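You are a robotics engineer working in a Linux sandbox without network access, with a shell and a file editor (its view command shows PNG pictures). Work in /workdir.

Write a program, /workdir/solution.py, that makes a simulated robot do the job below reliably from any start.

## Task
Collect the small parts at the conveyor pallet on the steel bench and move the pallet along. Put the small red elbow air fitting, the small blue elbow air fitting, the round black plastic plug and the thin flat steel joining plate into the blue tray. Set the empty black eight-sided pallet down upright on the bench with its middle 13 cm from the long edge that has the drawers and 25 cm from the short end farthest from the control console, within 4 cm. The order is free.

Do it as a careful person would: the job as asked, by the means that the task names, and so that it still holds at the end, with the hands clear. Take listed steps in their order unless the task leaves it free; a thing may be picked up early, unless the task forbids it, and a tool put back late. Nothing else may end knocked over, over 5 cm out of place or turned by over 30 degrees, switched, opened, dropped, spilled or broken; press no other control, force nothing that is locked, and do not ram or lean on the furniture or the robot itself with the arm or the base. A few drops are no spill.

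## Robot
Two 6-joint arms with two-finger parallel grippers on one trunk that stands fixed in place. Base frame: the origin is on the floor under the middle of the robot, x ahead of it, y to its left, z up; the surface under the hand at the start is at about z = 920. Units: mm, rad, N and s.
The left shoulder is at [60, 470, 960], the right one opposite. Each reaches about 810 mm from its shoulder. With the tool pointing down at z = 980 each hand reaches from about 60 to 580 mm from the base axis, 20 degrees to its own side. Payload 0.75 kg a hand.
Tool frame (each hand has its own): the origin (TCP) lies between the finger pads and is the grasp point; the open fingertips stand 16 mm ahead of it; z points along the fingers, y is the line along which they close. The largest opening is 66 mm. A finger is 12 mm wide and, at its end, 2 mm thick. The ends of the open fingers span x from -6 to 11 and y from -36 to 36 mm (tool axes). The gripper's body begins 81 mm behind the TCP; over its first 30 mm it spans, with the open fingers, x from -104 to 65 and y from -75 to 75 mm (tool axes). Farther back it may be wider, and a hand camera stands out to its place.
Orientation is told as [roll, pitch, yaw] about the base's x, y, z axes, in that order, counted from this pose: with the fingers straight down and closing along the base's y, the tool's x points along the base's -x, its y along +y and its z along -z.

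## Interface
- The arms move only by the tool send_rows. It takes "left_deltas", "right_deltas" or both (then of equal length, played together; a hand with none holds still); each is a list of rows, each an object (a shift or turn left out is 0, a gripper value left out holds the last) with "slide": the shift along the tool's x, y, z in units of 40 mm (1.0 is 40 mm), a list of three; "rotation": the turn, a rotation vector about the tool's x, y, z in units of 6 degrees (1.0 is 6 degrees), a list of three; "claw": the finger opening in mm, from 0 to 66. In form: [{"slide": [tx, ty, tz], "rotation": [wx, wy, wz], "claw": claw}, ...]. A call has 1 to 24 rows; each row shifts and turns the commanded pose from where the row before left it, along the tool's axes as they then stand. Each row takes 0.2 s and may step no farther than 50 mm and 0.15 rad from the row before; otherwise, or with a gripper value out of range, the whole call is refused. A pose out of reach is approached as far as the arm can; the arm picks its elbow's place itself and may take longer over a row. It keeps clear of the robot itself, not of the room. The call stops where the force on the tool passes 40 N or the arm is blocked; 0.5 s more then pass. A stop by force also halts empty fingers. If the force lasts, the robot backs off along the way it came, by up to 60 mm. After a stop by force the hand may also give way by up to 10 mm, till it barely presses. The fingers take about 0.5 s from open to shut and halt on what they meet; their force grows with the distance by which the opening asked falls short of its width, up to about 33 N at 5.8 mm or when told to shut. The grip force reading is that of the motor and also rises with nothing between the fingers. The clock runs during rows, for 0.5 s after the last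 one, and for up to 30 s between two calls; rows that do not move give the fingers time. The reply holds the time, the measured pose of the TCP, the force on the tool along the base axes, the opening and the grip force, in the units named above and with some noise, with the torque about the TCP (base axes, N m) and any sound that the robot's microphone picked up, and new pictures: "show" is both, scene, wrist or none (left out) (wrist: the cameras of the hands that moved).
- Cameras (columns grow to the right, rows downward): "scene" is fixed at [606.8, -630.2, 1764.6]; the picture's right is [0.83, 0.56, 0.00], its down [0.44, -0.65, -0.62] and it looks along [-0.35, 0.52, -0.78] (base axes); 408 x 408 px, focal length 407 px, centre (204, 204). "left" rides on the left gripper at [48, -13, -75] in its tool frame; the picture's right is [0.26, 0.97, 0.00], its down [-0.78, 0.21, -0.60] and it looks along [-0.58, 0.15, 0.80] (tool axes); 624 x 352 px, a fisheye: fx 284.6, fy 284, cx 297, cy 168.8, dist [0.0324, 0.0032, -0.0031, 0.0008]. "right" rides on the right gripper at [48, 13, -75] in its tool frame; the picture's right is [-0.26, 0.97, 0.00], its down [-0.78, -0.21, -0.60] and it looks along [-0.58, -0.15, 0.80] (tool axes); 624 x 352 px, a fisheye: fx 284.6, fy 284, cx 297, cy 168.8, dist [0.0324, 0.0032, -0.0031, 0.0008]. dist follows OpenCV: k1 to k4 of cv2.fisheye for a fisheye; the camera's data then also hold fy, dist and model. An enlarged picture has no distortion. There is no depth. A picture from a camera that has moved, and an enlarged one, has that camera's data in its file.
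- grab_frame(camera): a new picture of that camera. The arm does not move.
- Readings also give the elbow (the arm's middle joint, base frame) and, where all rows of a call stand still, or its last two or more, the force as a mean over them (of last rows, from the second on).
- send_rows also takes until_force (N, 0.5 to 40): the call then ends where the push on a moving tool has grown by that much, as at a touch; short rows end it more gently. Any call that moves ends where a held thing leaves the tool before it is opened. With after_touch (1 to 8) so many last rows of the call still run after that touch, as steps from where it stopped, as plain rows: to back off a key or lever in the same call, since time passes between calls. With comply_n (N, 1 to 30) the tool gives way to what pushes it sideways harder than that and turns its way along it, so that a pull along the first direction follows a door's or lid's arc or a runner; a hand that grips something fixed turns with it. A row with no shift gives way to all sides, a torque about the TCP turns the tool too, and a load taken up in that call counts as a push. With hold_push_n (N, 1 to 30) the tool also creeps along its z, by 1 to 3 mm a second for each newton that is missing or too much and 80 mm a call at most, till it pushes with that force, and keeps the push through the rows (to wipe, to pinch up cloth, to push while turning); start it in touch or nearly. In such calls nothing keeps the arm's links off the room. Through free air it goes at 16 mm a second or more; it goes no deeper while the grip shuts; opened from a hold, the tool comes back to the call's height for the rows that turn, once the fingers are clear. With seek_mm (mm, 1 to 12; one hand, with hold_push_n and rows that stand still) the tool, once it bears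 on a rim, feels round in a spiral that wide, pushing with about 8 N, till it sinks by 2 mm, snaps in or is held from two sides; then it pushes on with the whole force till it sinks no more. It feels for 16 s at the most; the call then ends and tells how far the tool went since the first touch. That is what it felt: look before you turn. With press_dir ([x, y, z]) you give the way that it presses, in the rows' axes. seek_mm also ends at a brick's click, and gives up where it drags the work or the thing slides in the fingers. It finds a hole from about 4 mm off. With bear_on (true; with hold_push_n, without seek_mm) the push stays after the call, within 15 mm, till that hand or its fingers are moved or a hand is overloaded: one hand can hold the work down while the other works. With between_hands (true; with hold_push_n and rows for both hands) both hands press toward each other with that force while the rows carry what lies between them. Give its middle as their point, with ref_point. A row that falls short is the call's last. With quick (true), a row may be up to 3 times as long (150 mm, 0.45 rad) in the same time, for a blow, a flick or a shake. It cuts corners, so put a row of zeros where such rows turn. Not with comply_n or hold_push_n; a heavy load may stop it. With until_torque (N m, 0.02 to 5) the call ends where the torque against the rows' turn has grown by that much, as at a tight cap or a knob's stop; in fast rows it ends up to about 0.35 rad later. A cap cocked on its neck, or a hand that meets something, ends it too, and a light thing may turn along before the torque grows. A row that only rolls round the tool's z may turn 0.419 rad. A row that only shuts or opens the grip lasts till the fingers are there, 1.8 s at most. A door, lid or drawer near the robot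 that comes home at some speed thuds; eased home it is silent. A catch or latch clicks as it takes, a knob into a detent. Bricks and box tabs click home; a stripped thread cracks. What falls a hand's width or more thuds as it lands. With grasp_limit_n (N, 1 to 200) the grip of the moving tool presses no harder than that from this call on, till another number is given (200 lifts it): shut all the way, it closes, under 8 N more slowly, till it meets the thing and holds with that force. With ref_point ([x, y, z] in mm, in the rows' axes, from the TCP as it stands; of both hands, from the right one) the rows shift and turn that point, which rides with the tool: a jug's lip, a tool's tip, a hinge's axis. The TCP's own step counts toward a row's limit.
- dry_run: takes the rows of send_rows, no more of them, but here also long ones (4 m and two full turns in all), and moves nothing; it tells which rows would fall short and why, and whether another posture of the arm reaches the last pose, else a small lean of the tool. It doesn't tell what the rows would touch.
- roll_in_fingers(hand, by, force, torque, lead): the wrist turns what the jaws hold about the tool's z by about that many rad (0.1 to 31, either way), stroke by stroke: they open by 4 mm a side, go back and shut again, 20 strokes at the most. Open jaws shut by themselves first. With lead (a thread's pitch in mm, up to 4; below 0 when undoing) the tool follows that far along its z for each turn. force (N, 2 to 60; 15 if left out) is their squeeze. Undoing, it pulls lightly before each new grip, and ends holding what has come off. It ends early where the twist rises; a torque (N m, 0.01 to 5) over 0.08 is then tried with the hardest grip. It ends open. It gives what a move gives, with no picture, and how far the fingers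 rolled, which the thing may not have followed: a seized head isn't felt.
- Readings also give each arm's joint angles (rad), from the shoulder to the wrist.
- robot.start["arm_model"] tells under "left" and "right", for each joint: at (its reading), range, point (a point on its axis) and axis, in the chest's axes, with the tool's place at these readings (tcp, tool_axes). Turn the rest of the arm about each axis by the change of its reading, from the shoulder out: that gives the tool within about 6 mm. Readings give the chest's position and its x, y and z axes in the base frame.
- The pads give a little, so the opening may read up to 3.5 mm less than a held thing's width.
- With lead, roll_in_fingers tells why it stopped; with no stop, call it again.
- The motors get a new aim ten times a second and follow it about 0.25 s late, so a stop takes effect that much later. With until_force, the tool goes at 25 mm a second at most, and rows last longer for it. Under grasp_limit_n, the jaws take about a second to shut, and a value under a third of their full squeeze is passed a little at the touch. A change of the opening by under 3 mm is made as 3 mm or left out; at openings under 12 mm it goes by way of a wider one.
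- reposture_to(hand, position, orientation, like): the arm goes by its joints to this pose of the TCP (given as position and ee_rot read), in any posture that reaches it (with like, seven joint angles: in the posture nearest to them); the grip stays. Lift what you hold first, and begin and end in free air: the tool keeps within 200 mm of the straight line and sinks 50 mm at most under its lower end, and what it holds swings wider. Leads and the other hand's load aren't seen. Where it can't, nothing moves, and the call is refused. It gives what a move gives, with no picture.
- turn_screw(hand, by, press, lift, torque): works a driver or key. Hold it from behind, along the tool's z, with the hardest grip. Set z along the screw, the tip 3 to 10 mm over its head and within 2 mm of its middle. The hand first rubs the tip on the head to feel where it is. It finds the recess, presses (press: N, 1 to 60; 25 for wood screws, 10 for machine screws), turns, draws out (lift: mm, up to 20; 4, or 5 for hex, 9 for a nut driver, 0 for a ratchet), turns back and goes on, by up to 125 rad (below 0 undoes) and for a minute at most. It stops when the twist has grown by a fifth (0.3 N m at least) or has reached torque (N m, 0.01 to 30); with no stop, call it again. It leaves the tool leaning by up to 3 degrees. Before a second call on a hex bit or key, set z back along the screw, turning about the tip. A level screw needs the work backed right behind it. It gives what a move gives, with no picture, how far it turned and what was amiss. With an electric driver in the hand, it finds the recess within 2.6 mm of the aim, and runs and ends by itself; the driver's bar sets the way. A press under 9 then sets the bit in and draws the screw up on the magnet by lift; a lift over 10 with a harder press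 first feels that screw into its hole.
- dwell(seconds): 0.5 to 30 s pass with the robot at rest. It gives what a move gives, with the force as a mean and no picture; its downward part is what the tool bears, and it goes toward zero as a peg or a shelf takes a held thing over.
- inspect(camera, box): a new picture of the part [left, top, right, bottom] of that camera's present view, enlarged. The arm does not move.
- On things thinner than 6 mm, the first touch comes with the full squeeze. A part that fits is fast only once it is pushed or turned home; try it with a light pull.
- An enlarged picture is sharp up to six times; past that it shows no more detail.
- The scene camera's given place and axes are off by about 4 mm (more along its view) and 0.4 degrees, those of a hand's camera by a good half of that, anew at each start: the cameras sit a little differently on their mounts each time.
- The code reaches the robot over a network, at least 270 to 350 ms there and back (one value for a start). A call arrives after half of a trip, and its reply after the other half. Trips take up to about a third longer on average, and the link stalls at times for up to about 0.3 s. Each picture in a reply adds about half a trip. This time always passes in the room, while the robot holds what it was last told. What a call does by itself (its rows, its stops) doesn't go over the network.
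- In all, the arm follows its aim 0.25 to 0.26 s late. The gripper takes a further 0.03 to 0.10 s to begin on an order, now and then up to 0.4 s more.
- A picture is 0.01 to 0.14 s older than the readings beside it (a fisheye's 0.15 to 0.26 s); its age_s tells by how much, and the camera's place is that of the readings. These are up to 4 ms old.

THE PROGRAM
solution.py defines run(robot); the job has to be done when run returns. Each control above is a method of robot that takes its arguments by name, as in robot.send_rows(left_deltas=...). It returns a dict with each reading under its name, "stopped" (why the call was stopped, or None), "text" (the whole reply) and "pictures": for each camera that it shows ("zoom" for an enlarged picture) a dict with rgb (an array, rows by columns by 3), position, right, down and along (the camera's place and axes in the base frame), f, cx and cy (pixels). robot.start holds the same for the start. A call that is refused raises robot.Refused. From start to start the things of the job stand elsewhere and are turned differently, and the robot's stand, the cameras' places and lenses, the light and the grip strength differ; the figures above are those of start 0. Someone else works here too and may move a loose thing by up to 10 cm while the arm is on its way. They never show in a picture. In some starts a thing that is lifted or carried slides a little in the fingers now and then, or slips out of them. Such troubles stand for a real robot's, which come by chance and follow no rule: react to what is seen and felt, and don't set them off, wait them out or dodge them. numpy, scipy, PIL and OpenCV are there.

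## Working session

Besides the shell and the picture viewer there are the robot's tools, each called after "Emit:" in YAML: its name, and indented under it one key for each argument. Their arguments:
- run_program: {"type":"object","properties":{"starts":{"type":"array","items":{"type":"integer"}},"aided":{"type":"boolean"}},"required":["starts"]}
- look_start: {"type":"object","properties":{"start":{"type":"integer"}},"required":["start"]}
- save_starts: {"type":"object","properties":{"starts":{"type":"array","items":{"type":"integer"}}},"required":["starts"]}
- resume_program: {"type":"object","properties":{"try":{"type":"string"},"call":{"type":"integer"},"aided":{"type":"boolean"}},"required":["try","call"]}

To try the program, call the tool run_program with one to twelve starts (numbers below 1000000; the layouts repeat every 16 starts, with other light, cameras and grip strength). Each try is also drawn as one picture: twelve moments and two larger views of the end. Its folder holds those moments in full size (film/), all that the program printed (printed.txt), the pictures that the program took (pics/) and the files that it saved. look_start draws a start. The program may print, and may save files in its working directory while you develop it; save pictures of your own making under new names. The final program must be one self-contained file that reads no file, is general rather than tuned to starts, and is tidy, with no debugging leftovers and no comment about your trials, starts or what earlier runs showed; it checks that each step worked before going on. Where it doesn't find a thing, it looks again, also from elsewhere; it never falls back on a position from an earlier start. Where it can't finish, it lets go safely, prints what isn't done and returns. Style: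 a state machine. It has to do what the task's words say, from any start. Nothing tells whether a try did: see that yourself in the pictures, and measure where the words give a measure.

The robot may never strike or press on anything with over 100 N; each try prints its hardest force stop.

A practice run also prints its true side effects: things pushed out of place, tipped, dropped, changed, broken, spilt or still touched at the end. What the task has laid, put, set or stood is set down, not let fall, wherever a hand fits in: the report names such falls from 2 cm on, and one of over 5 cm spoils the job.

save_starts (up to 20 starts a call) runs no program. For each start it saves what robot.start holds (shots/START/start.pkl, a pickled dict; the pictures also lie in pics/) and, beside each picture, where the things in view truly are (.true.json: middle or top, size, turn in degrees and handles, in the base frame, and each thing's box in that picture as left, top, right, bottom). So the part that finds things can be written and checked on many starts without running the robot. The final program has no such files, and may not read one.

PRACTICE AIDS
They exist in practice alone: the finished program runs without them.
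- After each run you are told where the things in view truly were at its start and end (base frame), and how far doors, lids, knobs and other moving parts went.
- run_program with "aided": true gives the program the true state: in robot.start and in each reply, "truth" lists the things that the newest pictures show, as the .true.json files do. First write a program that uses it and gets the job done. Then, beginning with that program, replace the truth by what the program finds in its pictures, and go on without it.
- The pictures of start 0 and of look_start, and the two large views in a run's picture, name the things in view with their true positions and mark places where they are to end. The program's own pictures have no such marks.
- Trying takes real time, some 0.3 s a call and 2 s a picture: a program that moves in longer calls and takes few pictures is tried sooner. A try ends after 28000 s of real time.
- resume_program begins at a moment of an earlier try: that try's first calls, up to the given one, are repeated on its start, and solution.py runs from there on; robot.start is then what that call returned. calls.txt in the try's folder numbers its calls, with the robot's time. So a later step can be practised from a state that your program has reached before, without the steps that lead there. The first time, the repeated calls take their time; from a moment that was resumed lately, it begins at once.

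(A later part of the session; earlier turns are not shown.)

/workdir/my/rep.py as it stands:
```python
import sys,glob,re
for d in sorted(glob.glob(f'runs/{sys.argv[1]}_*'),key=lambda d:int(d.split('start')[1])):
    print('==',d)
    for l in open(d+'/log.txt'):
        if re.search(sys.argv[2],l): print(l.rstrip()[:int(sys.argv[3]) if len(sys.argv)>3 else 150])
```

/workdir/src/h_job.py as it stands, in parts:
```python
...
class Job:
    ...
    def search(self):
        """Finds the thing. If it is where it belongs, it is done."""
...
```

Emit:
run_program:
  starts: [24,30,43,49,66,83,100,117,134,151,169,188]
  aided: true

```text
start 24: the program ran to its end; ended at 723 s after 487 calls; force stops 0; side effects: none; picture: runs/011_start24/film.png
truly, at the start (base frame, mm): air fitting middle [507.0, 86.0, 991.0], turned -61.0 degrees; hub tray middle [455.0, -140.0, 931.0], turned 180.0 degrees; air fitting middle [463.0, -450.0, 927.0], turned 118.0 degrees; plastic plug middle [355.0, -421.0, 923.0], turned -25.0 degrees; joining plate middle [495.0, -396.0, 921.0], turned -73.0 degrees; conveyor pallet middle [510.0, 86.0, 952.0], turned -61.0 degrees; bench front strip top [425.0, -500.0, 920.0], turned 180.0 degrees; fittings drawer middle [448.0, -280.0, 783.0], slid to 0.0 (shut 0.0, open 320.0); square washer middle [400.0, -360.0, 760.0], turned -169.0 degrees; square washer middle [400.0, -420.0, 760.0], turned -147.0 degrees; sponge middle [620.0, -525.0, 936.0]
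truly, at the end (base frame, mm): air fitting middle [440.0, -91.0, 931.0], turned -55.0 degrees; hub tray middle [454.0, -140.0, 931.0], turned 180.0 degrees; air fitting middle [345.0, -102.0, 931.0], turned 142.0 degrees; plastic plug middle [366.0, -179.0, 927.0], turned 4.0 degrees; joining plate middle [451.0, -198.0, 925.0], turned -55.0 degrees; conveyor pallet middle [434.0, 249.0, 952.0], turned -58.0 degrees; bench front strip top [425.0, -500.0, 920.0], turned 180.0 degrees; start button middle [596.0, -622.0, 1001.0], slid to -0.0 (shut 0.0, open 4.0); reset button middle [596.0, -807.0, 1001.0], slid to -0.0 (shut 0.0, open 4.0)
truly, parts that move: fittings drawer slides from 0 (shut) to 320 (open) mm: 0 at the start, 0 to 0 on the way, 0 at the end; stop button slides from 0 (shut) to 4 (open) mm: -0 at the start, -0 to -0 on the way, -0 at the end; jog button slides from 0 (shut) to 4 (open) mm: -0 at the start, -0 to -0 on the way, -0 at the end; start button slides from 0 (shut) to 4 (open) mm: -0 at the start, -0 to -0 on the way, -0 at the end; speed switch turns from 0 (shut) to 90 (open) degrees: 0 at the start, 0 to 0 on the way, 0 at the end; tools drawer slides from 0 (shut) to 320 (open) mm: 0 at the start, 0 to 0 on the way, 0 at the end; reset button slides from 0 (shut) to 4 (open) mm: -0 at the start, -0 to -0 on the way, -0 at the end; mode switch turns from 0 (shut) to 90 (open) degrees: 0 at the start, 0 to 0 on the way, 0 at the end
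grip: the fingers came down on something beside the pallet
All parts are in the tray and the pallet is in place.
calls 487 t 723 cpu 103

start 30: the program ran to its end; ended at 624 s after 395 calls; force stops 0; side effects: none; picture: runs/011_start30/film.png
truly, at the start (base frame, mm): air fitting middle [510.0, 211.0, 991.0], turned -65.0 degrees; hub tray middle [488.0, -73.0, 931.0], turned -91.0 degrees; air fitting middle [543.0, -306.0, 927.0], turned 100.0 degrees; plastic plug middle [315.0, -200.0, 923.0], turned 61.0 degrees; joining plate middle [391.0, -284.0, 921.0], turned 39.0 degrees; conveyor pallet middle [513.0, 211.0, 952.0], turned -65.0 degrees; bench front strip top [425.0, -400.0, 920.0], turned -180.0 degrees; fittings drawer middle [448.0, -180.0, 783.0], slid to 0.0 (shut 0.0, open 320.0)
truly, at the end (base frame, mm): air fitting middle [460.0, 40.0, 931.0], turned -136.0 degrees; hub tray middle [488.0, -73.0, 931.0], turned -91.0 degrees; air fitting middle [522.0, -176.0, 931.0], turned 123.0 degrees; plastic plug middle [435.0, -186.0, 927.0], turned 50.0 degrees; joining plate middle [430.0, -111.0, 925.0], turned 135.0 degrees; conveyor pallet middle [431.0, 345.0, 952.0], turned -65.0 degrees; bench front strip top [425.0, -400.0, 920.0], turned -180.0 degrees; jog button middle [596.0, -645.0, 1001.0], slid to -0.0 (shut 0.0, open 4.0); push button middle [596.0, -768.0, 1001.0], slid to -0.0 (shut 0.0, open 4.0)
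truly, parts that move: fittings drawer slides from 0 (shut) to 320 (open) mm: 0 at the start, 0 to 0 on the way, 0 at the end; jog button slides from 0 (shut) to 4 (open) mm: -0 at the start, -0 to -0 on the way, -0 at the end; stop button slides from 0 (shut) to 4 (open) mm: -0 at the start, -0 to -0 on the way, -0 at the end; reset button slides from 0 (shut) to 4 (open) mm: -0 at the start, -0 to -0 on the way, -0 at the end; start button slides from 0 (shut) to 4 (open) mm: -0 at the start, -0 to -0 on the way, -0 at the end; speed switch turns from 0 (shut) to 90 (open) degrees: 0 at the start, 0 to 0 on the way, 0 at the end; mode switch turns from 0 (shut) to 90 (open) degrees: 0 at the start, 0 to 0 on the way, 0 at the end; tools drawer slides from 0 (shut) to 320 (open) mm: 0 at the start, 0 to 0 on the way, 0 at the end
All parts are in the tray and the pallet is in place.
calls 395 t 624 cpu 92

start 43: the program ran to its end; ended at 684 s after 433 calls; force stops 0; side effects: none; picture: runs/011_start43/film.png
truly, at the start (base frame, mm): air fitting middle [480.0, 203.0, 991.0], turned -44.0 degrees; hub tray middle [405.0, -90.0, 931.0], turned 180.0 degrees; air fitting middle [436.0, -336.0, 927.0], turned -26.0 degrees; plastic plug middle [378.0, -271.0, 923.0], turned 20.0 degrees; joining plate middle [342.0, -342.0, 921.0], turned -109.0 degrees; conveyor pallet middle [483.0, 204.0, 952.0], turned -44.0 degrees; bench front strip top [375.0, -450.0, 920.0], turned 180.0 degrees; fittings drawer middle [398.0, -230.0, 783.0], slid to 0.0 (shut 0.0, open 320.0); tools drawer middle [398.0, 250.0, 783.0], slid to 0.0 (shut 0.0, open 320.0); sponge middle [570.0, -475.0, 936.0]
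truly, at the end (base frame, mm): air fitting middle [389.0, -41.0, 931.0], turned -55.0 degrees; hub tray middle [405.0, -90.0, 931.0], turned 180.0 degrees; air fitting middle [321.0, -74.0, 931.0], turned -32.0 degrees; plastic plug middle [381.0, -130.0, 927.0], turned 32.0 degrees; joining plate middle [299.0, -149.0, 925.0], turned 144.0 degrees; conveyor pallet middle [384.0, 298.0, 952.0], turned -44.0 degrees; bench front strip top [375.0, -450.0, 920.0], turned 180.0 degrees; stop button middle [546.0, -634.0, 1001.0], slid to -0.0 (shut 0.0, open 4.0); reset button middle [546.0, -757.0, 1001.0], slid to -0.0 (shut 0.0, open 4.0); push button middle [546.0, -818.0, 1001.0], slid to -0.0 (shut 0.0, open 4.0); speed switch middle [616.0, -580.0, 1005.0], turned to 0.0 degrees (shut 0.0, open 90.0); sponge middle [570.0, -475.0, 936.0]; chute switch middle [616.0, -811.0, 1005.0], turned to 0.0 degrees (shut 0.0, open 90.0)
truly, parts that move: fittings drawer slides from 0 (shut) to 320 (open) mm: 0 at the start, 0 to 0 on the way, 0 at the end; tools drawer slides from 0 (shut) to 320 (open) mm: 0 at the start, 0 to 0 on the way, 0 at the end; stop button slides from 0 (shut) to 4 (open) mm: -0 at the start, -0 to -0 on the way, -0 at the end; start button slides from 0 (shut) to 4 (open) mm: -0 at the start, -0 to -0 on the way, -0 at the end; jog button slides from 0 (shut) to 4 (open) mm: -0 at the start, -0 to -0 on the way, -0 at the end; reset button slides from 0 (shut) to 4 (open) mm: -0 at the start, -0 to -0 on the way, -0 at the end; mode switch turns from 0 (shut) to 90 (open) degrees: 0 at the start, 0 to 0 on the way, 0 at the end; gate switch turns from 0 (shut) to 90 (open) degrees: 0 at the start, 0 to 0 on the way, 0 at the end
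aim: the joining plate is no longer there
carry: it slipped out of the fingers
All parts are in the tray and the pallet is in place.
calls 433 t 684 cpu 102

start 49: the program ran to its end; ended at 624 s after 394 calls; force stops 1, the hardest at 40 N; side effects: none; picture: runs/011_start49/film.png
truly, at the start (base frame, mm): air fitting middle [436.0, 132.0, 991.0], turned 174.0 degrees; hub tray middle [486.0, -155.0, 931.0], turned 175.0 degrees; air fitting middle [453.0, -395.0, 927.0], turned -74.0 degrees; plastic plug middle [401.0, -399.0, 923.0], turned -178.0 degrees; joining plate middle [487.0, -306.0, 921.0], turned -82.0 degrees; conveyor pallet middle [434.0, 130.0, 952.0], turned 174.0 degrees; bench front strip top [475.0, -500.0, 920.0], turned 180.0 degrees; fittings drawer middle [498.0, -280.0, 783.0], slid to 0.0 (shut 0.0, open 320.0)
truly, at the end (base frame, mm): air fitting middle [401.0, -66.0, 931.0], turned -159.0 degrees; hub tray middle [485.0, -153.0, 931.0], turned 175.0 degrees; air fitting middle [377.0, -125.0, 931.0], turned -46.0 degrees; plastic plug middle [420.0, -189.0, 927.0], turned -153.0 degrees; joining plate middle [503.0, -191.0, 925.0], turned -59.0 degrees; conveyor pallet middle [478.0, 253.0, 952.0], turned 175.0 degrees; bench front strip top [475.0, -500.0, 920.0], turned 180.0 degrees
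truly, parts that move: fittings drawer slides from 0 (shut) to 320 (open) mm: 0 at the start, 0 to 0 on the way, 0 at the end; stop button slides from 0 (shut) to 4 (open) mm: -0 at the start, -0 to -0 on the way, -0 at the end; jog button slides from 0 (shut) to 4 (open) mm: -0 at the start, -0 to -0 on the way, -0 at the end; start button slides from 0 (shut) to 4 (open) mm: -0 at the start, -0 to -0 on the way, -0 at the end; speed switch turns from 0 (shut) to 90 (open) degrees: 0 at the start, 0 to 0 on the way, 0 at the end; mode switch turns from 0 (shut) to 90 (open) degrees: 0 at the start, 0 to 0 on the way, 0 at the end; tools drawer slides from 0 (shut) to 320 (open) mm: 0 at the start, 0 to 0 on the way, 0 at the end
All parts are in the tray and the pallet is in place.
calls 394 t 623 cpu 81

start 66: the program ran to its end; ended at 655 s after 410 calls; force stops 0; side effects: none; picture: runs/011_start66/film.png
truly, at the start (base frame, mm): air fitting middle [359.0, 162.0, 991.0], turned -17.0 degrees; hub tray middle [405.0, -90.0, 931.0], turned 180.0 degrees; air fitting middle [398.0, -310.0, 927.0], turned -50.0 degrees; plastic plug middle [271.0, -246.0, 923.0], turned -45.0 degrees; joining plate middle [307.0, -335.0, 921.0], turned -88.0 degrees; conveyor pallet middle [361.0, 164.0, 952.0], turned -17.0 degrees; bench front strip top [375.0, -450.0, 920.0], turned 180.0 degrees; fittings drawer middle [398.0, -230.0, 783.0], slid to 0.0 (shut 0.0, open 320.0); sponge middle [570.0, -475.0, 936.0]; tools drawer middle [398.0, 250.0, 783.0], slid to 0.0 (shut 0.0, open 320.0)
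truly, at the end (base frame, mm): air fitting middle [385.0, -34.0, 931.0], turned 30.0 degrees; hub tray middle [404.0, -87.0, 931.0], turned -180.0 degrees; air fitting middle [318.0, -72.0, 931.0], turned -31.0 degrees; plastic plug middle [303.0, -149.0, 927.0], turned -39.0 degrees; joining plate middle [380.0, -126.0, 925.0], turned -43.0 degrees; conveyor pallet middle [381.0, 300.0, 952.0], turned -17.0 degrees; bench front strip top [375.0, -450.0, 920.0], turned 180.0 degrees; push button middle [546.0, -818.0, 1001.0], slid to -0.0 (shut 0.0, open 4.0); mode switch middle [616.0, -657.0, 1005.0], turned to 0.0 degrees (shut 0.0, open 90.0); sponge middle [570.0, -475.0, 936.0]
truly, parts that move: fittings drawer slides from 0 (shut) to 320 (open) mm: 0 at the start, 0 to 0 on the way, 0 at the end; tools drawer slides from 0 (shut) to 320 (open) mm: 0 at the start, 0 to 0 on the way, 0 at the end; stop button slides from 0 (shut) to 4 (open) mm: -0 at the start, -0 to -0 on the way, -0 at the end; jog button slides from 0 (shut) to 4 (open) mm: -0 at the start, -0 to -0 on the way, -0 at the end; start button slides from 0 (shut) to 4 (open) mm: -0 at the start, -0 to -0 on the way, -0 at the end; mode switch turns from 0 (shut) to 90 (open) degrees: 0 at the start, 0 to 0 on the way, 0 at the end; gate switch turns from 0 (shut) to 90 (open) degrees: 0 at the start, 0 to 0 on the way, 0 at the end; speed switch turns from 0 (shut) to 90 (open) degrees: 0 at the start, 0 to 0 on the way, 0 at the end
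aim: the joining plate is no longer there
All parts are in the tray and the pallet is in place.
calls 410 t 655 cpu 90

start 83: the program ran to its end; ended at 663 s after 427 calls; force stops 0; side effects: none; picture: runs/011_start83/film.png
truly, at the start (base frame, mm): air fitting middle [427.0, 101.0, 991.0], turned -20.0 degrees; hub tray middle [455.0, -140.0, 931.0], turned 180.0 degrees; air fitting middle [471.0, -385.0, 927.0], turned 141.0 degrees; plastic plug middle [397.0, -426.0, 923.0], turned 58.0 degrees; joining plate middle [328.0, -398.0, 921.0], turned 0.0 degrees; conveyor pallet middle [429.0, 103.0, 952.0], turned -20.0 degrees; bench front strip top [425.0, -500.0, 920.0], turned 180.0 degrees; fittings drawer middle [448.0, -280.0, 783.0], slid to 0.0 (shut 0.0, open 320.0)
truly, at the end (base frame, mm): air fitting middle [437.0, -94.0, 931.0], turned -47.0 degrees; hub tray middle [454.0, -139.0, 931.0], turned -180.0 degrees; air fitting middle [474.0, -196.0, 931.0], turned -113.0 degrees; plastic plug middle [391.0, -182.0, 927.0], turned 86.0 degrees; joining plate middle [349.0, -101.0, 925.0], turned -38.0 degrees; conveyor pallet middle [432.0, 248.0, 952.0], turned -20.0 degrees; bench front strip top [425.0, -500.0, 920.0], turned 180.0 degrees; start button middle [596.0, -622.0, 1001.0], slid to -0.0 (shut 0.0, open 4.0); reset button middle [596.0, -807.0, 1001.0], slid to -0.0 (shut 0.0, open 4.0)
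truly, parts that move: fittings drawer slides from 0 (shut) to 320 (open) mm: 0 at the start, 0 to 0 on the way, 0 at the end; jog button slides from 0 (shut) to 4 (open) mm: -0 at the start, -0 to -0 on the way, -0 at the end; reset button slides from 0 (shut) to 4 (open) mm: -0 at the start, -0 to -0 on the way, -0 at the end; start button slides from 0 (shut) to 4 (open) mm: -0 at the start, -0 to -0 on the way, -0 at the end; speed switch turns from 0 (shut) to 90 (open) degrees: 0 at the start, 0 to 0 on the way, 0 at the end; stop button slides from 0 (shut) to 4 (open) mm: -0 at the start, -0 to -0 on the way, -0 at the end; tools drawer slides from 0 (shut) to 320 (open) mm: 0 at the start, 0 to 0 on the way, 0 at the end; mode switch turns from 0 (shut) to 90 (open) degrees: 0 at the start, 0 to 0 on the way, 0 at the end
aim: the blue fitting is no longer there
All parts are in the tray and the pallet is in place.
calls 427 t 663 cpu 88

start 100: the program ran to its end; ended at 680 s after 421 calls; force stops 0; side effects: none; picture: runs/011_start100/film.png
truly, at the start (base frame, mm): air fitting middle [378.0, 132.0, 991.0], turned -151.0 degrees; hub tray middle [405.0, -140.0, 931.0], turned -180.0 degrees; air fitting middle [379.0, -431.0, 927.0], turned 148.0 degrees; plastic plug middle [276.0, -361.0, 923.0], turned 102.0 degrees; joining plate middle [415.0, -364.0, 921.0], turned -91.0 degrees; conveyor pallet middle [378.0, 129.0, 952.0], turned -151.0 degrees; bench front strip top [375.0, -500.0, 920.0], turned -180.0 degrees; fittings drawer middle [398.0, -280.0, 783.0], slid to 0.0 (shut 0.0, open 320.0)
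truly, at the end (base frame, mm): air fitting middle [295.0, -57.0, 931.0], turned -153.0 degrees; hub tray middle [403.0, -138.0, 931.0], turned 180.0 degrees; air fitting middle [358.0, -98.0, 931.0], turned 141.0 degrees; plastic plug middle [318.0, -184.0, 927.0], turned 126.0 degrees; joining plate middle [401.0, -180.0, 925.0], turned 130.0 degrees; conveyor pallet middle [381.0, 248.0, 952.0], turned -152.0 degrees; bench front strip top [375.0, -500.0, 920.0], turned -180.0 degrees; start button middle [546.0, -622.0, 1001.0], slid to -0.0 (shut 0.0, open 4.0); jog button middle [546.0, -745.0, 1001.0], slid to -0.0 (shut 0.0, open 4.0); reset button middle [546.0, -807.0, 1001.0], slid to -0.0 (shut 0.0, open 4.0); speed switch middle [617.0, -630.0, 1005.0], turned to 0.0 degrees (shut 0.0, open 90.0); push button middle [546.0, -868.0, 1001.0], slid to -0.0 (shut 0.0, open 4.0); mode switch middle [617.0, -706.0, 1005.0], turned to 0.0 degrees (shut 0.0, open 90.0); sponge middle [570.0, -525.0, 936.0]; gate switch middle [617.0, -784.0, 1005.0], turned to 0.0 degrees (shut 0.0, open 90.0)
truly, parts that move: fittings drawer slides from 0 (shut) to 320 (open) mm: 0 at the start, 0 to 0 on the way, 0 at the end; start button slides from 0 (shut) to 4 (open) mm: -0 at the start, -0 to -0 on the way, -0 at the end; stop button slides from 0 (shut) to 4 (open) mm: -0 at the start, -0 to -0 on the way, -0 at the end; speed switch turns from 0 (shut) to 90 (open) degrees: 0 at the start, 0 to 0 on the way, 0 at the end; tools drawer slides from 0 (shut) to 320 (open) mm: 0 at the start, 0 to 0 on the way, 0 at the end; reset button slides from 0 (shut) to 4 (open) mm: -0 at the start, -0 to -0 on the way, -0 at the end; push button slides from 0 (shut) to 4 (open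) mm: -0 at the start, -0 to -0 on the way, -0 at the end; mode switch turns from 0 (shut) to 90 (open) degrees: 0 at the start, 0 to 0 on the way, 0 at the end
carry: it slipped out of the fingers
All parts are in the tray and the pallet is in place.
calls 421 t 680 cpu 87

start 117: the program ran to its end; ended at 622 s after 412 calls; force stops 0; side effects: none; picture: runs/011_start117/film.png
truly, at the start (base frame, mm): air fitting middle [411.0, 142.0, 991.0], turned -23.0 degrees; hub tray middle [405.0, -90.0, 931.0], turned 180.0 degrees; air fitting middle [366.0, -245.0, 927.0], turned -82.0 degrees; plastic plug middle [339.0, -366.0, 923.0], turned 73.0 degrees; joining plate middle [368.0, -316.0, 921.0], turned -134.0 degrees; conveyor pallet middle [413.0, 144.0, 952.0], turned -23.0 degrees; bench front strip top [375.0, -450.0, 920.0], turned 180.0 degrees; fittings drawer middle [398.0, -230.0, 783.0], slid to 0.0 (shut 0.0, open 320.0); sponge middle [570.0, -475.0, 936.0]
truly, at the end (base frame, mm): air fitting middle [302.0, -39.0, 931.0], turned 17.0 degrees; hub tray middle [405.0, -90.0, 931.0], turned 180.0 degrees; air fitting middle [404.0, -74.0, 931.0], turned -41.0 degrees; plastic plug middle [340.0, -127.0, 927.0], turned 99.0 degrees; joining plate middle [427.0, -147.0, 925.0], turned -50.0 degrees; conveyor pallet middle [383.0, 300.0, 952.0], turned -23.0 degrees; bench front strip top [375.0, -450.0, 920.0], turned 180.0 degrees; stop button middle [546.0, -634.0, 1001.0], slid to -0.0 (shut 0.0, open 4.0); jog button middle [546.0, -695.0, 1001.0], slid to -0.0 (shut 0.0, open 4.0); start button middle [546.0, -572.0, 1001.0], slid to -0.0 (shut 0.0, open 4.0); reset button middle [546.0, -757.0, 1001.0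], slid to -0.0 (shut 0.0, open 4.0); push button middle [546.0, -818.0, 1001.0], slid to -0.0 (shut 0.0, open 4.0); mode switch middle [616.0, -657.0, 1005.0], turned to 0.0 degrees (shut 0.0, open 90.0); speed switch middle [616.0, -580.0, 1005.0], turned to 0.0 degrees (shut 0.0, open 90.0); gate switch middle [616.0, -734.0, 1005.0], turned to 0.0 degrees (shut 0.0, open 90.0); sponge middle [570.0, -475.0, 936.0]
truly, parts that move: fittings drawer slides from 0 (shut) to 320 (open) mm: 0 at the start, 0 to 0 on the way, 0 at the end; start button slides from 0 (shut) to 4 (open) mm: -0 at the start, -0 to -0 on the way, -0 at the end; mode switch turns from 0 (shut) to 90 (open) degrees: 0 at the start, 0 to 0 on the way, 0 at the end; speed switch turns from 0 (shut) to 90 (open) degrees: 0 at the start, 0 to 0 on the way, 0 at the end; gate switch turns from 0 (shut) to 90 (open) degrees: 0 at the start, 0 to 0 on the way, 0 at the end; stop button slides from 0 (shut) to 4 (open) mm: -0 at the start, -0 to -0 on the way, -0 at the end; tools drawer slides from 0 (shut) to 320 (open) mm: 0 at the start, 0 to 0 on the way, 0 at the end; jog button slides from 0 (shut) to 4 (open) mm: -0 at the start, -0 to -0 on the way, -0 at the end
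grip: the fingers came down on something beside the pallet
All parts are in the tray and the pallet is in place.
calls 412 t 622 cpu 93

start 134: the program ran to its end; ended at 616 s after 394 calls; force stops 0; side effects: none; picture: runs/011_start134/film.png
truly, at the start (base frame, mm): air fitting middle [464.0, 142.0, 991.0], turned -33.0 degrees; hub tray middle [505.0, -90.0, 931.0], turned -180.0 degrees; air fitting middle [605.0, -265.0, 927.0], turned 113.0 degrees; plastic plug middle [386.0, -301.0, 923.0], turned -52.0 degrees; joining plate middle [462.0, -291.0, 921.0], turned -121.0 degrees; conveyor pallet middle [467.0, 143.0, 952.0], turned -33.0 degrees; bench front strip top [475.0, -450.0, 920.0], turned -180.0 degrees; fittings drawer middle [498.0, -230.0, 783.0], slid to 0.0 (shut 0.0, open 320.0); tools drawer middle [498.0, 250.0, 783.0], slid to 0.0 (shut 0.0, open 320.0)
truly, at the end (base frame, mm): air fitting middle [432.0, -32.0, 931.0], turned -47.0 degrees; hub tray middle [505.0, -90.0, 931.0], turned 180.0 degrees; air fitting middle [529.0, -124.0, 931.0], turned 125.0 degrees; plastic plug middle [404.0, -154.0, 927.0], turned -34.0 degrees; joining plate middle [400.0, -88.0, 925.0], turned -41.0 degrees; conveyor pallet middle [479.0, 298.0, 952.0], turned -33.0 degrees; bench front strip top [475.0, -450.0, 920.0], turned -180.0 degrees; stop button middle [646.0, -633.0, 1001.0], slid to -0.0 (shut 0.0, open 4.0)
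truly, parts that move: fittings drawer slides from 0 (shut) to 320 (open) mm: 0 at the start, 0 to 0 on the way, 0 at the end; tools drawer slides from 0 (shut) to 320 (open) mm: 0 at the start, 0 to 0 on the way, 0 at the end; stop button slides from 0 (shut) to 4 (open) mm: -0 at the start, -0 to -0 on the way, -0 at the end; start button slides from 0 (shut) to 4 (open) mm: -0 at the start, -0 to -0 on the way, -0 at the end; jog button slides from 0 (shut) to 4 (open) mm: -0 at the start, -0 to -0 on the way, -0 at the end; speed switch turns from 0 (shut) to 90 (open) degrees: 0 at the start, 0 to 0 on the way, 0 at the end; mode switch turns from 0 (shut) to 90 (open) degrees: 0 at the start, 0 to 0 on the way, 0 at the end
All parts are in the tray and the pallet is in place.
calls 394 t 616 cpu 85

start 151: the program ran to its end; ended at 651 s after 412 calls; force stops 0; side effects: none; picture: runs/011_start151/film.png
truly, at the start (base frame, mm): air fitting middle [449.0, 229.0, 991.0], turned 121.0 degrees; hub tray middle [379.0, -82.0, 931.0], turned -178.0 degrees; air fitting middle [472.0, -261.0, 927.0], turned 164.0 degrees; plastic plug middle [393.0, -299.0, 923.0], turned -18.0 degrees; joining plate middle [440.0, -344.0, 921.0], turned 116.0 degrees; conveyor pallet middle [446.0, 229.0, 952.0], turned 121.0 degrees; bench front strip top [375.0, -450.0, 920.0], turned 180.0 degrees; tools drawer middle [398.0, 250.0, 783.0], slid to 0.0 (shut 0.0, open 320.0); fittings drawer middle [398.0, -230.0, 783.0], slid to 0.0 (shut 0.0, open 320.0)
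truly, at the end (base frame, mm): air fitting middle [267.0, -8.0, 931.0], turned -11.0 degrees; hub tray middle [378.0, -81.0, 931.0], turned -178.0 degrees; air fitting middle [313.0, -64.0, 931.0], turned 149.0 degrees; plastic plug middle [360.0, -125.0, 927.0], turned 6.0 degrees; joining plate middle [269.0, -125.0, 925.0], turned 148.0 degrees; conveyor pallet middle [380.0, 297.0, 952.0], turned 121.0 degrees; bench front strip top [375.0, -450.0, 920.0], turned 180.0 degrees; stop button middle [546.0, -634.0, 1001.0], slid to -0.0 (shut 0.0, open 4.0); reset button middle [546.0, -757.0, 1001.0], slid to -0.0 (shut 0.0, open 4.0); push button middle [546.0, -818.0, 1001.0], slid to -0.0 (shut 0.0, open 4.0); mode switch middle [616.0, -657.0, 1005.0], turned to 0.0 degrees (shut 0.0, open 90.0)
truly, parts that move: tools drawer slides from 0 (shut) to 320 (open) mm: 0 at the start, 0 to 0 on the way, 0 at the end; fittings drawer slides from 0 (shut) to 320 (open) mm: 0 at the start, 0 to 0 on the way, 0 at the end; start button slides from 0 (shut) to 4 (open) mm: -0 at the start, -0 to -0 on the way, -0 at the end; speed switch turns from 0 (shut) to 90 (open) degrees: 0 at the start, 0 to 0 on the way, 0 at the end; stop button slides from 0 (shut) to 4 (open) mm: -0 at the start, -0 to -0 on the way, -0 at the end; jog button slides from 0 (shut) to 4 (open) mm: -0 at the start, -0 to -0 on the way, -0 at the end; reset button slides from 0 (shut) to 4 (open) mm: -0 at the start, -0 to -0 on the way, -0 at the end; mode switch turns from 0 (shut) to 90 (open) degrees: 0 at the start, 0 to 0 on the way, 0 at the end
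All parts are in the tray and the pallet is in place.
calls 412 t 651 cpu 93

start 169: the program ran to its end; ended at 660 s after 428 calls; force stops 0; side effects: none; picture: runs/011_start169/film.png
truly, at the start (base frame, mm): air fitting middle [406.0, 190.0, 991.0], turned -111.0 degrees; hub tray middle [405.0, -90.0, 931.0], turned -180.0 degrees; air fitting middle [463.0, -309.0, 927.0], turned 12.0 degrees; plastic plug middle [274.0, -333.0, 923.0], turned 104.0 degrees; joining plate middle [385.0, -360.0, 921.0], turned 117.0 degrees; conveyor pallet middle [408.0, 188.0, 952.0], turned -111.0 degrees; bench front strip top [375.0, -450.0, 920.0], turned -180.0 degrees; fittings drawer middle [398.0, -230.0, 783.0], slid to 0.0 (shut 0.0, open 320.0); sponge middle [570.0, -475.0, 936.0]
truly, at the end (base frame, mm): air fitting middle [385.0, -29.0, 931.0], turned -139.0 degrees; hub tray middle [405.0, -90.0, 931.0], turned 180.0 degrees; air fitting middle [298.0, -55.0, 931.0], turned -30.0 degrees; plastic plug middle [320.0, -132.0, 927.0], turned 120.0 degrees; joining plate middle [405.0, -147.0, 925.0], turned 132.0 degrees; conveyor pallet middle [384.0, 300.0, 952.0], turned -111.0 degrees; bench front strip top [375.0, -450.0, 920.0], turned -180.0 degrees; stop button middle [546.0, -633.0, 1001.0], slid to -0.0 (shut 0.0, open 4.0); jog button middle [546.0, -695.0, 1001.0], slid to -0.0 (shut 0.0, open 4.0); start button middle [546.0, -572.0, 1001.0], slid to -0.0 (shut 0.0, open 4.0); reset button middle [546.0, -757.0, 1001.0], slid to -0.0 (shut 0.0, open 4.0); push button middle [546.0, -818.0, 1001.0], slid to -0.0 (shut 0.0, open 4.0); mode switch middle [617.0, -656.0, 1005.0], turned to 0.0 degrees (shut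 0.0, open 90.0); speed switch middle [617.0, -579.0, 1005.0], turned to 0.0 degrees (shut 0.0, open 90.0); gate switch middle [617.0, -733.0, 1005.0], turned to 0.0 degrees (shut 0.0, open 90.0); sponge middle [570.0, -475.0, 936.0]
truly, parts that move: fittings drawer slides from 0 (shut) to 320 (open) mm: 0 at the start, 0 to 0 on the way, 0 at the end; stop button slides from 0 (shut) to 4 (open) mm: -0 at the start, -0 to -0 on the way, -0 at the end; jog button slides from 0 (shut) to 4 (open) mm: -0 at the start, -0 to -0 on the way, -0 at the end; start button slides from 0 (shut) to 4 (open) mm: -0 at the start, -0 to -0 on the way, -0 at the end; reset button slides from 0 (shut) to 4 (open) mm: -0 at the start, -0 to -0 on the way, -0 at the end; push button slides from 0 (shut) to 4 (open) mm: -0 at the start, -0 to -0 on the way, -0 at the end; mode switch turns from 0 (shut) to 90 (open) degrees: 0 at the start, 0 to 0 on the way, 0 at the end; speed switch turns from 0 (shut) to 90 (open) degrees: 0 at the start, 0 to 0 on the way, 0 at the end
All parts are in the tray and the pallet is in place.
calls 428 t 660 cpu 100

start 188: the program ran to its end; ended at 635 s after 412 calls; force stops 0; side effects: none; picture: runs/011_start188/film.png
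truly, at the start (base frame, mm): air fitting middle [527.0, 153.0, 991.0], turned -11.0 degrees; hub tray middle [505.0, -90.0, 931.0], turned 180.0 degrees; air fitting middle [562.0, -394.0, 927.0], turned -122.0 degrees; plastic plug middle [523.0, -307.0, 923.0], turned -39.0 degrees; joining plate middle [448.0, -368.0, 921.0], turned -135.0 degrees; conveyor pallet middle [529.0, 155.0, 952.0], turned -11.0 degrees; bench front strip top [475.0, -450.0, 920.0], turned 180.0 degrees; fittings drawer middle [498.0, -230.0, 783.0], slid to 0.0 (shut 0.0, open 320.0)
truly, at the end (base frame, mm): air fitting middle [395.0, -31.0, 931.0], turned -92.0 degrees; hub tray middle [505.0, -90.0, 931.0], turned 180.0 degrees; air fitting middle [483.0, -149.0, 931.0], turned -52.0 degrees; plastic plug middle [404.0, -151.0, 927.0], turned -20.0 degrees; joining plate middle [402.0, -88.0, 925.0], turned -41.0 degrees; conveyor pallet middle [482.0, 300.0, 952.0], turned -11.0 degrees; bench front strip top [475.0, -450.0, 920.0], turned 180.0 degrees
truly, parts that move: fittings drawer slides from 0 (shut) to 320 (open) mm: 0 at the start, 0 to 0 on the way, 0 at the end; stop button slides from 0 (shut) to 4 (open) mm: -0 at the start, -0 to -0 on the way, -0 at the end; start button slides from 0 (shut) to 4 (open) mm: -0 at the start, -0 to -0 on the way, -0 at the end; speed switch turns from 0 (shut) to 90 (open) degrees: 0 at the start, 0 to 0 on the way, 0 at the end; jog button slides from 0 (shut) to 4 (open) mm: -0 at the start, -0 to -0 on the way, -0 at the end; mode switch turns from 0 (shut) to 90 (open) degrees: 0 at the start, 0 to 0 on the way, 0 at the end; tools drawer slides from 0 (shut) to 320 (open) mm: 0 at the start, 0 to 0 on the way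, 0 at the end; gate switch turns from 0 (shut) to 90 (open) degrees: 0 at the start, 0 to 0 on the way, 0 at the end
All parts are in the tray and the pallet is in place.
calls 412 t 635 cpu 91
```

```bash
cd /workdir; for s in 24 117; do grep -B13 "came down" runs/011_start$s/log.txt | cut -c1-120; grep -E "spot the pallet|w 34" runs/011_start$s/log.txt | cut -c1-110| tail -9; done; grep -B9 -A6 STOP runs/011_start49/log.txt | cut -c1-130; python my/rep.py 011 'none at' 80 | tr '\n' ' ' | sed 's/== runs/\n/g' | cut -c1-330
```

```text
[388 583s] settle [-0.4  0.1 -6.1] rot [0.3 0.2 0.1]
[389 584s] nudge    [  0.2  -0.  -10. ] -> [509.4  82.6 987.7] f [21.7, -17.3, 5.0]
[390 585s] nudge    [ -0.1   0.4 -10. ] -> [508.   81.9 981.3] f [18.0, -15.7, 4.7]
[391 586s] nudge    [ 0.5  0.8 -8.5] -> [509.3  83.4 973.5] f [17.6, -16.2, 3.1]
[392 587s] nudge    [-0.1  0.  -3.9] -> [510.   84.5 971.6] f [16.5, -12.0, 3.7]
[393 588s] nudge    [-0.4 -0.5 -2.7] -> [509.4  83.9 971.1] f [15.0, -10.2, 4.6]
[394 589s] nudge    [-0.1 -0.2 -2.5] -> [508.2  83.2 970.5] f [9.4, -7.7, 3.7]
[395 590s] nudge    [ 0.4  0.1 -2.5] -> [508.1  83.2 970.4] f [9.5, -7.2, 3.9]
[396 591s] nudge    [ 0.5  0.1 -2.5] -> [507.1  83.8 969.8] f [-6.2, 6.7, -3.1]
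[397 592s] nudge    [ 1.  -0.2 -2.5] -> [507.2  83.8 969.9] f [-9.7, 8.1, -2.8]
[398 593s] nudge    [ 0.9 -0.2 -2.5] -> [509.8  83.1 971.1] f [3.8, -3.2, 5.2]
[399 594s] nudge    [0.  0.  6.3] -> [507.6  83.6 973. ] f [-14.8, 12.5, -6.0]
[399 594s] lower [-1.5  0.2  5.9] z 53.0 rot [-0.2  0.1  0.1] f [-14.8, 12.5, -6.0]
[399 594s] grip RAISED Trouble('the fingers came down on something beside the pallet')
[377 566s] spot the pallet [510.7  82.7 119.1   1. ] base 0.0 err [ 0.7 -3.3]
[377 566s] choose [511.5  81.8 967. ] yaw -0.80 lean 0.45 roll 0.0 w 34.0 strain 0.2
[381 573s] spot the pallet [508.3  84.3 119.1   1. ] base 0.0 err [-1.7 -1.7]
[406 602s] spot the pallet [511.2  83.2 119.1   1. ] base 0.0 err [ 1.2 -2.8]
[406 602s] choose [512.   82.4 967. ] yaw -0.80 lean 0.45 roll 0.0 w 34.0 strain 0.2
[410 609s] spot the pallet [508.3  84.3 118.2   1. ] base 0.0 err [-1.7 -1.7]
[427 629s] choose [432.5 246.6 967.6] yaw -0.82 lean 0.45 roll 0.0 w 34.0 strain 0.0
[456 662s] spot the pallet [433.7 247.1 121.7   1. ] base 0.0 err [-0.3 -1.9]
[486 716s] spot the pallet [433.8 247.1 121.7   1. ] base 0.0 err [-0.2 -1.9]
[321 493s] nudge    [0.1 1.  0. ] -> [410.9 143.1 987.6] f [9.3, -9.2, 5.4]
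[322 494s] nudge    [-0.5  0.5  4.4] -> [410.4 143.5 983.5] f [16.2, -14.6, 3.8]
[323 495s] nudge    [-0.1  0.2  7.6] -> [409.7 144.3 986.1] f [0.2, -0.6, -7.1]
[324 496s] nudge    [ 0.5 -0.4  5.5] -> [410.3 143.6 991. ] f [0.8, -0.5, -8.6]
[324 496s] settle [ 0.  -0.2 -6. ] rot [0.1 0.4 0.1]
[325 497s] nudge    [ -0.    0.1 -10. ] -> [410.7 143.2 984.6] f [16.6, -14.5, 3.9]
[326 498s] nudge    [ -0.2   0.3 -10. ] -> [410.4 143.6 976.4] f [15.2, -13.2, 4.5]
[327 499s] nudge    [-0.1  0.1 -6.9] -> [409.9 144.  972.7] f [12.4, -11.5, 4.0]
[328 500s] nudge    [ 0.2 -0.1 -4.6] -> [410.1 143.8 969.7] f [11.2, -11.9, 3.7]
[329 501s] nudge    [ 0.1 -0.  -2.8] -> [409.9 143.9 969.4] f [9.7, -9.6, 4.4]
[330 502s] nudge    [ 0.2 -0.1 -2.6] -> [409.2 144.8 969.2] f [-1.0, 0.4, -0.6]
[331 503s] nudge    [0. 0. 5.] -> [408.6 145.9 971.9] f [-10.0, 7.8, -6.4]
[331 503s] lower [-1.7  2.1  6.9] z 51.9 rot [ 0.   0.2 -0. ] f [-10.0, 7.8, -6.4]
[331 503s] grip RAISED Trouble('the fingers came down on something beside the pallet')
[313 478s] spot the pallet [411.2 142.7 156.7   1. ] base 0.0 err [-1.8 -1.3]
[313 478s] choose [411.2 142.7 965. ] yaw -1.19 lean 0.0 roll 0.0 w 34.0 strain 0.1
[318 487s] spot the pallet [410.3 143.8 156.7   1. ] base 0.0 err [-2.7 -0.2]
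[337 510s] spot the pallet [411.6 143.  156.7   1. ] base 0.0 err [-1.4 -1. ]
[337 510s] choose [411.6 143.  965. ] yaw -0.15 lean 0.0 roll 0.0 w 34.0 strain 0.1
[342 518s] spot the pallet [409.7 143.5 156.7   1. ] base 0.0 err [-3.3 -0.5]
[355 534s] choose [379.8 299.5 964.8] yaw -0.15 lean 0.0 roll 0.0 w 34.0 strain 0.0
[380 562s] spot the pallet [381.4 300.1 156.7   1. ] base 0.0 err [-1.6  0.1]
[411 616s] spot the pallet [381.9 300.2 156.7   1. ] base 0.0 err [-1.1  0.2]
[244 369s] nudge    [ -1.   0. -10.] -> [ 387.4 -126.   939.1] f [6.1, 3.2, 10.5]
[245 370s] nudge    [-0.4 -0.1 -9.5] -> [ 389.2 -124.1  935.1] f [5.2, 2.8, 13.1]
[246 371s] nudge    [-1.3 -1.  -7.1] -> [ 388.8 -124.2  933.1] f [2.1, 1.8, 16.5]
[247 372s] nudge    [-1.1 -0.9 -5.9] -> [ 388.8 -124.2  932.8] f [-5.2, -6.2, 16.1]
[248 374s] nudge    [-1.1 -0.9 -5.7] -> [ 388.8 -124.2  932.8] f [-3.5, -4.5, 22.0]
[249 375s] nudge    [-1.1 -0.9 -5.7] -> [ 388.7 -124.2  932.7] f [-4.0, -4.9, 26.4]
[250 376s] nudge    [-1.  -0.9 -5.6] -> [ 388.7 -124.2  930.5] f [-13.2, -13.5, 24.0]
[251 377s] nudge    [-1.  -0.9 -4.3] -> [ 388.7 -124.4  930.4] f [-5.6, -7.6, 30.3]
[252 378s] nudge    [-1.  -0.8 -4.3] -> [ 388.5 -124.3  930. ] f [-1.5, -3.1, 35.0]
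[253 379s] STOP stopped in row 1 (right hand): the force on the tool passed its limit at 40 N (the readings are from after the
[253 379s] nudge    [-0.9 -0.9 -4. ] -> [ 388.2 -124.1  929.2] f [-7.4, -7.8, -3.6]
[254 380s] nudge    [0.  0.  8.1] -> [ 387.2 -125.2  932.9] f [-8.4, -7.7, -6.8]
[254 380s] lower [0.5 0.8 9.6] z 12.9 rot [0.1 0.1 0.2] f [-8.4, -7.7, -6.8]
[255 381s] nudge    [0. 0. 3.] -> [ 387.4 -124.8  936. ] f [-9.1, -8.4, -5.7]
[255 381s] ease z 16.0
[256 383s] fingers 44 -> 43.8 at [ 387.3 -125.2  936.2]

/011_start24 [115 200s] spot the plastic plug none at [ 620.1 -244.4] [121 208s] spot the plastic plug none at [ 470. -180.] [124 212s] spot the plastic plug none at [470. -45.] [129 218s] spot the plastic plug none at [ 340. -180.] [133 223s] spot the plastic plug none at [340. -45.] [137 229s] spot the plastic plug none at [ 6
/011_start30 
/011_start43 [159 271s] spot the joining plate none at [ 331.3 -343.7] 
/011_start49 
/011_start66 [155 262s] spot the joining plate none at [ 299.8 -335.2] [161 270s] spot the joining plate none at [ 299.8 -335.2] 
/011_start83 [218 337s] spot the blue fitting none at [ 463.6 -383.4] [224 346s] spot the blue fitting none at [ 463.6 -383.4] 
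/011_start100 
/011_start117 
/011_start134 
/011_start151 
/011_start169 
/011_start188 
```

```bash
cd /workdir; cat > my/t_low.py <<'E'
import re,glob,sys,numpy as np
out={}
for d in sorted(glob.glob('runs/'+sys.argv[1]+'_*')):
    seq=[]; name=''; ph=''
    for l in open(d+'/log.txt'):
        m=re.search(r'nudge +\[(.*?)\] -> \[(.*?)\] f \[(.*?)\]',l)
        if m: seq.append((float(m[1].split()[2]),float(m[2].split()[2])-920,float(m[3].split(',')[2])))
        elif ' settle ' in l: seq=[]
        elif ' spot ' in l: name=l.split()[5]
        elif '-> grip' in l: ph='grip'
        elif '-> release' in l: ph='rel'
        elif ' lower ' in l: out.setdefault((name,ph),[]).append((d[14:],seq)); seq=[]
for k,v in out.items():
    if re.search(sys.argv[2],' '.join(k)):
        print(k)
        for d,s in v: print('%4s'%d,' '.join('%+.0f:%.1f/%.0f'%x for x in s[int(sys.argv[3]):]))
E
python my/t_low.py 011 'pallet grip|plate grip|plate rel' -7
```

```text
('plate', 'grip')
 100 -10:23.7/7 -10:13.1/6 -10:2.9/8 -4:-0.2/6 -2:-2.2/9 -2:-2.3/12 +2:-2.3/8
 100 -10:20.5/5 -10:15.7/7 -10:5.4/7 -5:0.6/7 -2:-1.7/7 -2:-2.3/14
 117 -10:15.8/6 -10:5.6/7 -5:0.7/6 -2:-2.1/15 -2:-2.0/18 -2:-2.0/21 +5:-1.8/2
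 134 -10:16.9/7 -10:7.2/4 -6:0.7/6 -2:-1.6/7 -2:-1.7/14 -2:-1.7/21 +5:-1.4/1
 151 -10:25.9/7 -10:15.8/7 -10:5.7/7 -5:0.5/7 -2:-2.1/8 -2:-2.3/18 +2:-2.3/11
 169 -10:15.4/7 -10:6.2/8 -6:0.1/6 -2:-1.9/11 -2:-2.0/15 -2:-2.0/21 +5:-2.0/10
 188 -10:25.2/6 -10:14.9/7 -10:5.4/6 -5:-0.9/3 -2:-2.8/6
  24 -10:14.2/6 -10:5.1/7 -5:-0.3/6 -2:-1.8/11 -2:-2.0/18 -2:-2.0/18 +5:-1.8/6
  30 -10:26.7/7 -10:16.3/7 -10:6.5/8 -6:0.2/6 -2:-2.4/6
  43 -10:26.0/7 -10:15.8/7 -10:5.9/7 -5:0.1/7 -2:-2.4/7
  43 -10:26.1/8 -10:16.9/8 -10:7.6/7 -5:3.7/7 -3:-0.7/9
  49 -10:18.3/7 -10:8.3/7 -6:2.6/7 -2:0.1/4 -2:0.1/10 -2:-0.1/12 +5:-0.1/6
  66 -10:14.5/7 -10:4.6/7 -4:0.0/7 -2:-1.1/15 -2:-1.3/21 -2:-1.3/25 +5:-1.2/9
  83 -10:14.0/7 -10:4.1/9 -4:-0.3/7 -2:-1.3/9 -2:-1.5/13 -2:-1.6/24 +5:-1.6/10
('plate', 'rel')
 100 -10:14.0/5 -8:6.8/6 -4:3.6/7 -2:2.0/9 -2:1.9/16 -2:1.9/19 +5:2.0/1
 117 -10:23.0/6 -10:12.8/6 -7:3.5/4 -2:2.3/7 -2:1.9/16 -2:1.9/15 +5:2.0/9
 134 -10:24.5/6 -10:14.8/6 -8:6.8/6 -4:2.7/8 -2:2.5/14 -2:2.4/18 +5:2.6/3
 151 -10:24.9/7 -10:15.4/7 -9:6.6/6 -3:3.1/6 -2:1.1/16
 169 -10:23.9/7 -10:12.7/6 -7:6.7/7 -3:3.0/7 -2:2.5/14 -2:2.5/18 +5:2.5/5
 188 -10:25.2/7 -10:15.2/6 -8:5.6/5 -3:1.3/6
  24 -10:23.4/4 -10:14.1/7 -8:5.8/6 -3:2.4/6 -2:2.2/16 -2:2.2/18 +5:2.3/5
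  30 -10:31.4/6 -10:22.2/3 -10:12.6/6 -7:5.4/6 -3:3.4/6 -2:0.6/13
  43 -10:32.9/3 -10:23.7/7 -10:14.0/6 -6:7.1/8 -2:4.1/7 -2:3.4/9
  49 -10:26.2/5 -10:16.3/6 -8:8.5/6 -3:4.7/7 -2:3.8/7
  66 -10:25.1/6 -10:15.0/7 -8:6.2/6 -3:2.8/13 -2:2.8/14 -2:2.7/18 +5:2.9/12
  83 -10:25.8/6 -10:16.9/7 -10:7.9/6 -4:3.4/9 -2:3.3/11 -2:3.2/18 +5:3.4/6
```

```bash
cd /workdir; sed -i "s/name=l.split()\[5\]/name=l.split()[4]/" my/t_low.py; python my/t_low.py 011 'pallet|red grip|blue rel' -7
```

```text
('blue', 'rel')
 100 -10:25.5/6 -10:16.9/6 -8:8.6/6 -4:6.5/13 -2:6.3/16 -2:6.2/12 +5:6.5/0
 117 -10:27.1/5 -10:16.7/6 -8:8.2/5 -3:6.1/8 -2:6.1/11 -2:6.0/17 +5:6.1/4
 134 -10:19.7/2 -10:15.9/6 -8:8.3/6 -3:5.3/4 -2:5.2/7 -2:5.0/12 +5:5.1/-0
 151 -10:25.1/6 -10:15.9/7 -9:6.7/6 -3:3.9/10 -2:3.9/11 -2:3.8/18 +5:4.0/2
 169 -10:25.7/6 -10:15.3/4 -7:7.3/8 -3:7.1/16 -2:6.9/18 +5:7.0/8
 188 -10:28.3/6 -10:18.5/6 -9:9.6/7 -4:6.3/15 -2:6.3/16 -2:6.3/10 +5:6.6/-0
  24 -10:24.9/6 -10:15.4/7 -8:6.8/7 -3:4.5/14 -2:4.4/17 -2:4.4/13 +5:4.7/2
  30 -10:28.1/6 -10:18.6/6 -10:8.5/6 -4:3.9/6 -2:3.5/7 -2:3.4/17 -2:2.7/17
  43 -10:25.8/6 -10:16.9/7 -9:7.9/6 -4:5.1/13 -2:5.1/13 -2:5.0/16 +5:5.2/2
  49 -6:12.8/22 -6:12.7/26 -6:10.5/24 -4:10.4/30 -4:10.0/35 -4:9.2/-4 +8:12.9/-7
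  66 -10:26.5/6 -10:16.9/6 -8:8.3/6 -3:5.7/14 -2:5.7/16 -2:5.7/17 +5:5.4/2
  83 -10:23.1/7 -10:12.9/6 -7:5.5/6 -3:4.5/9 -2:4.4/7 -2:4.1/18 +5:4.2/-0
('red', 'grip')
 100 -10:85.5/6 -10:74.7/6 -5:69.0/5 -2:67.5/6
 117 -10:83.8/5 -10:69.9/5 -2:62.2/4
 134 -10:94.8/7 -10:87.5/8 -10:77.3/8 -6:73.1/7 -3:69.0/8 -2:64.4/-2
 151 -10:97.5/7 -10:87.0/7 -10:77.6/8 -7:71.0/8 -3:67.2/7
 169 -10:85.4/6 -10:75.7/6 -6:70.1/5 -2:70.0/5 -2:67.8/4 -2:66.6/1
 188 -10:81.6/5 -8:76.7/5 -4:74.4/6 -3:71.2/6 -2:71.0/5 -2:68.6/6
  24 -10:88.2/5 -10:81.9/4 -8:79.9/6 -6:77.3/0 -5:74.5/6 -3:73.2/3 -2:67.1/-4
  30 -10:83.8/3 -9:78.4/3 -6:77.9/-0 -5:76.9/-0 -5:74.3/7 -3:71.1/5 -2:67.4/1
  43 -10:82.0/6 -9:70.1/3 -2:67.5/4
  49 -10:87.3/6 -10:78.0/7 -6:72.7/7 -2:68.5/6
  66 -10:92.3/6 -10:81.1/7 -9:72.8/6 -4:69.9/8 -2:66.9/7
  83 -10:85.4/6 -10:76.4/6 -5:71.1/4 -2:69.4/4 -2:67.3/4
('pallet', 'grip')
 100 -10:62.3/6 -10:56.2/5 -7:54.6/6 -6:52.5/6 -4:50.0/6 -3:47.5/1 -2:44.4/-4
 117 -10:64.6/4 -10:56.4/4 -7:52.7/4 -5:49.7/4 -3:49.4/4 -3:49.2/-1 +5:51.9/-6
 117 -10:66.3/3 -10:56.0/5 -7:49.8/3 -3:49.6/4 -3:47.1/-1 -2:46.9/4 -2:44.6/5
 134 -10:74.6/8 -10:63.8/7 -10:53.6/7 -5:50.0/6 -2:46.6/7
 151 -10:58.9/7 -8:52.2/6 -4:48.6/5 -2:48.4/6 -2:47.7/4 -2:46.3/8 -2:43.5/9
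 169 -10:58.2/5 -8:52.4/6 -4:47.7/6 -2:45.0/9
 188 -4:54.5/3 -4:53.5/3 -4:53.2/2 -4:53.0/1 -4:49.3/-5 -2:49.6/6 -2:47.4/2
  24 -3:51.1/5 -2:50.5/4 -2:50.4/4 -2:49.8/-3 -2:49.9/-3 -2:51.1/5 +6:53.0/-6
  24 -8:60.0/6 -8:54.6/6 -4:51.3/5 -3:49.6/6 -2:50.6/-6 -2:50.0/-3 -2:47.7/-4
  30 -9:54.0/5 -5:52.5/-1 -4:52.5/1 -4:52.5/-2 -4:50.0/0 -2:48.7/6 -2:44.3/0
  43 -10:52.1/5 -4:47.9/5 -2:45.9/3 -2:45.9/5 -2:45.8/7 +5:45.5/-4
  49 -10:56.0/7 -6:45.7/5
  66 -10:63.4/5 -10:54.0/6 -5:51.1/6 -4:48.0/5 -2:45.4/6
  83 -5:53.5/3 -4:49.9/4 -2:49.6/4 -2:48.0/5 -2:48.0/-0 -2:47.9/-3 +5:49.8/-7
('pallet', 'rel')
 100 -10:50.9/-1 -5:46.6/-2 -3:44.7/-2 -2:44.0/-1 -2:44.0/-2 -2:43.9/7 +5:44.0/-12
 117 -3:48.1/-4 -3:47.2/-1 -3:46.5/-2 -2:44.9/-4 -2:44.6/4 -2:44.5/1 +5:44.3/-6
 134 -10:51.2/-2 -5:46.9/-2 -2:45.9/-1 -2:45.9/-6 -2:45.8/0 +5:45.8/-12
 151 -10:49.6/-3 -5:45.4/-2 -2:44.3/-1 -2:43.4/2 -2:43.4/-4 -2:43.3/0 +5:43.7/-12
 169 -5:48.1/-2 -3:46.4/-2 -2:45.9/-4 -2:45.5/1 -2:45.2/-5 -2:45.5/-0 +7:47.9/-10
 188 -4:49.4/-3 -2:48.4/-2 -2:48.3/-3 -2:47.8/-4 -2:47.7/-4 -2:47.7/0 +5:47.5/-10
  24 -5:52.7/-1 -4:51.5/1 -4:50.9/3 -3:49.3/-3 -2:49.2/-2 -2:49.1/2 +5:49.1/-5
  30 -10:52.5/-3 -6:47.9/-3 -4:45.5/-2 -2:44.8/-1 -2:44.7/-5 -2:44.7/-7 +5:48.2/-11
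  43 -10:53.2/-4 -6:49.2/-2 -3:46.3/-3 -2:46.2/-3 -2:46.0/-2 +5:48.0/-11
  49 -10:52.9/-1 -6:52.2/2 -5:52.1/6 -5:52.1/3 -5:52.2/-2 +20:65.2/-13
  66 -10:50.8/-2 -4:47.9/-2 -3:47.8/-4 -3:47.7/-3 +5:47.9/-13
  83 -10:55.0/-3 -4:52.6/-3 -2:50.1/-4 -2:49.9/0 -2:49.6/-3 -2:49.6/-6 +7:54.5/-12
```

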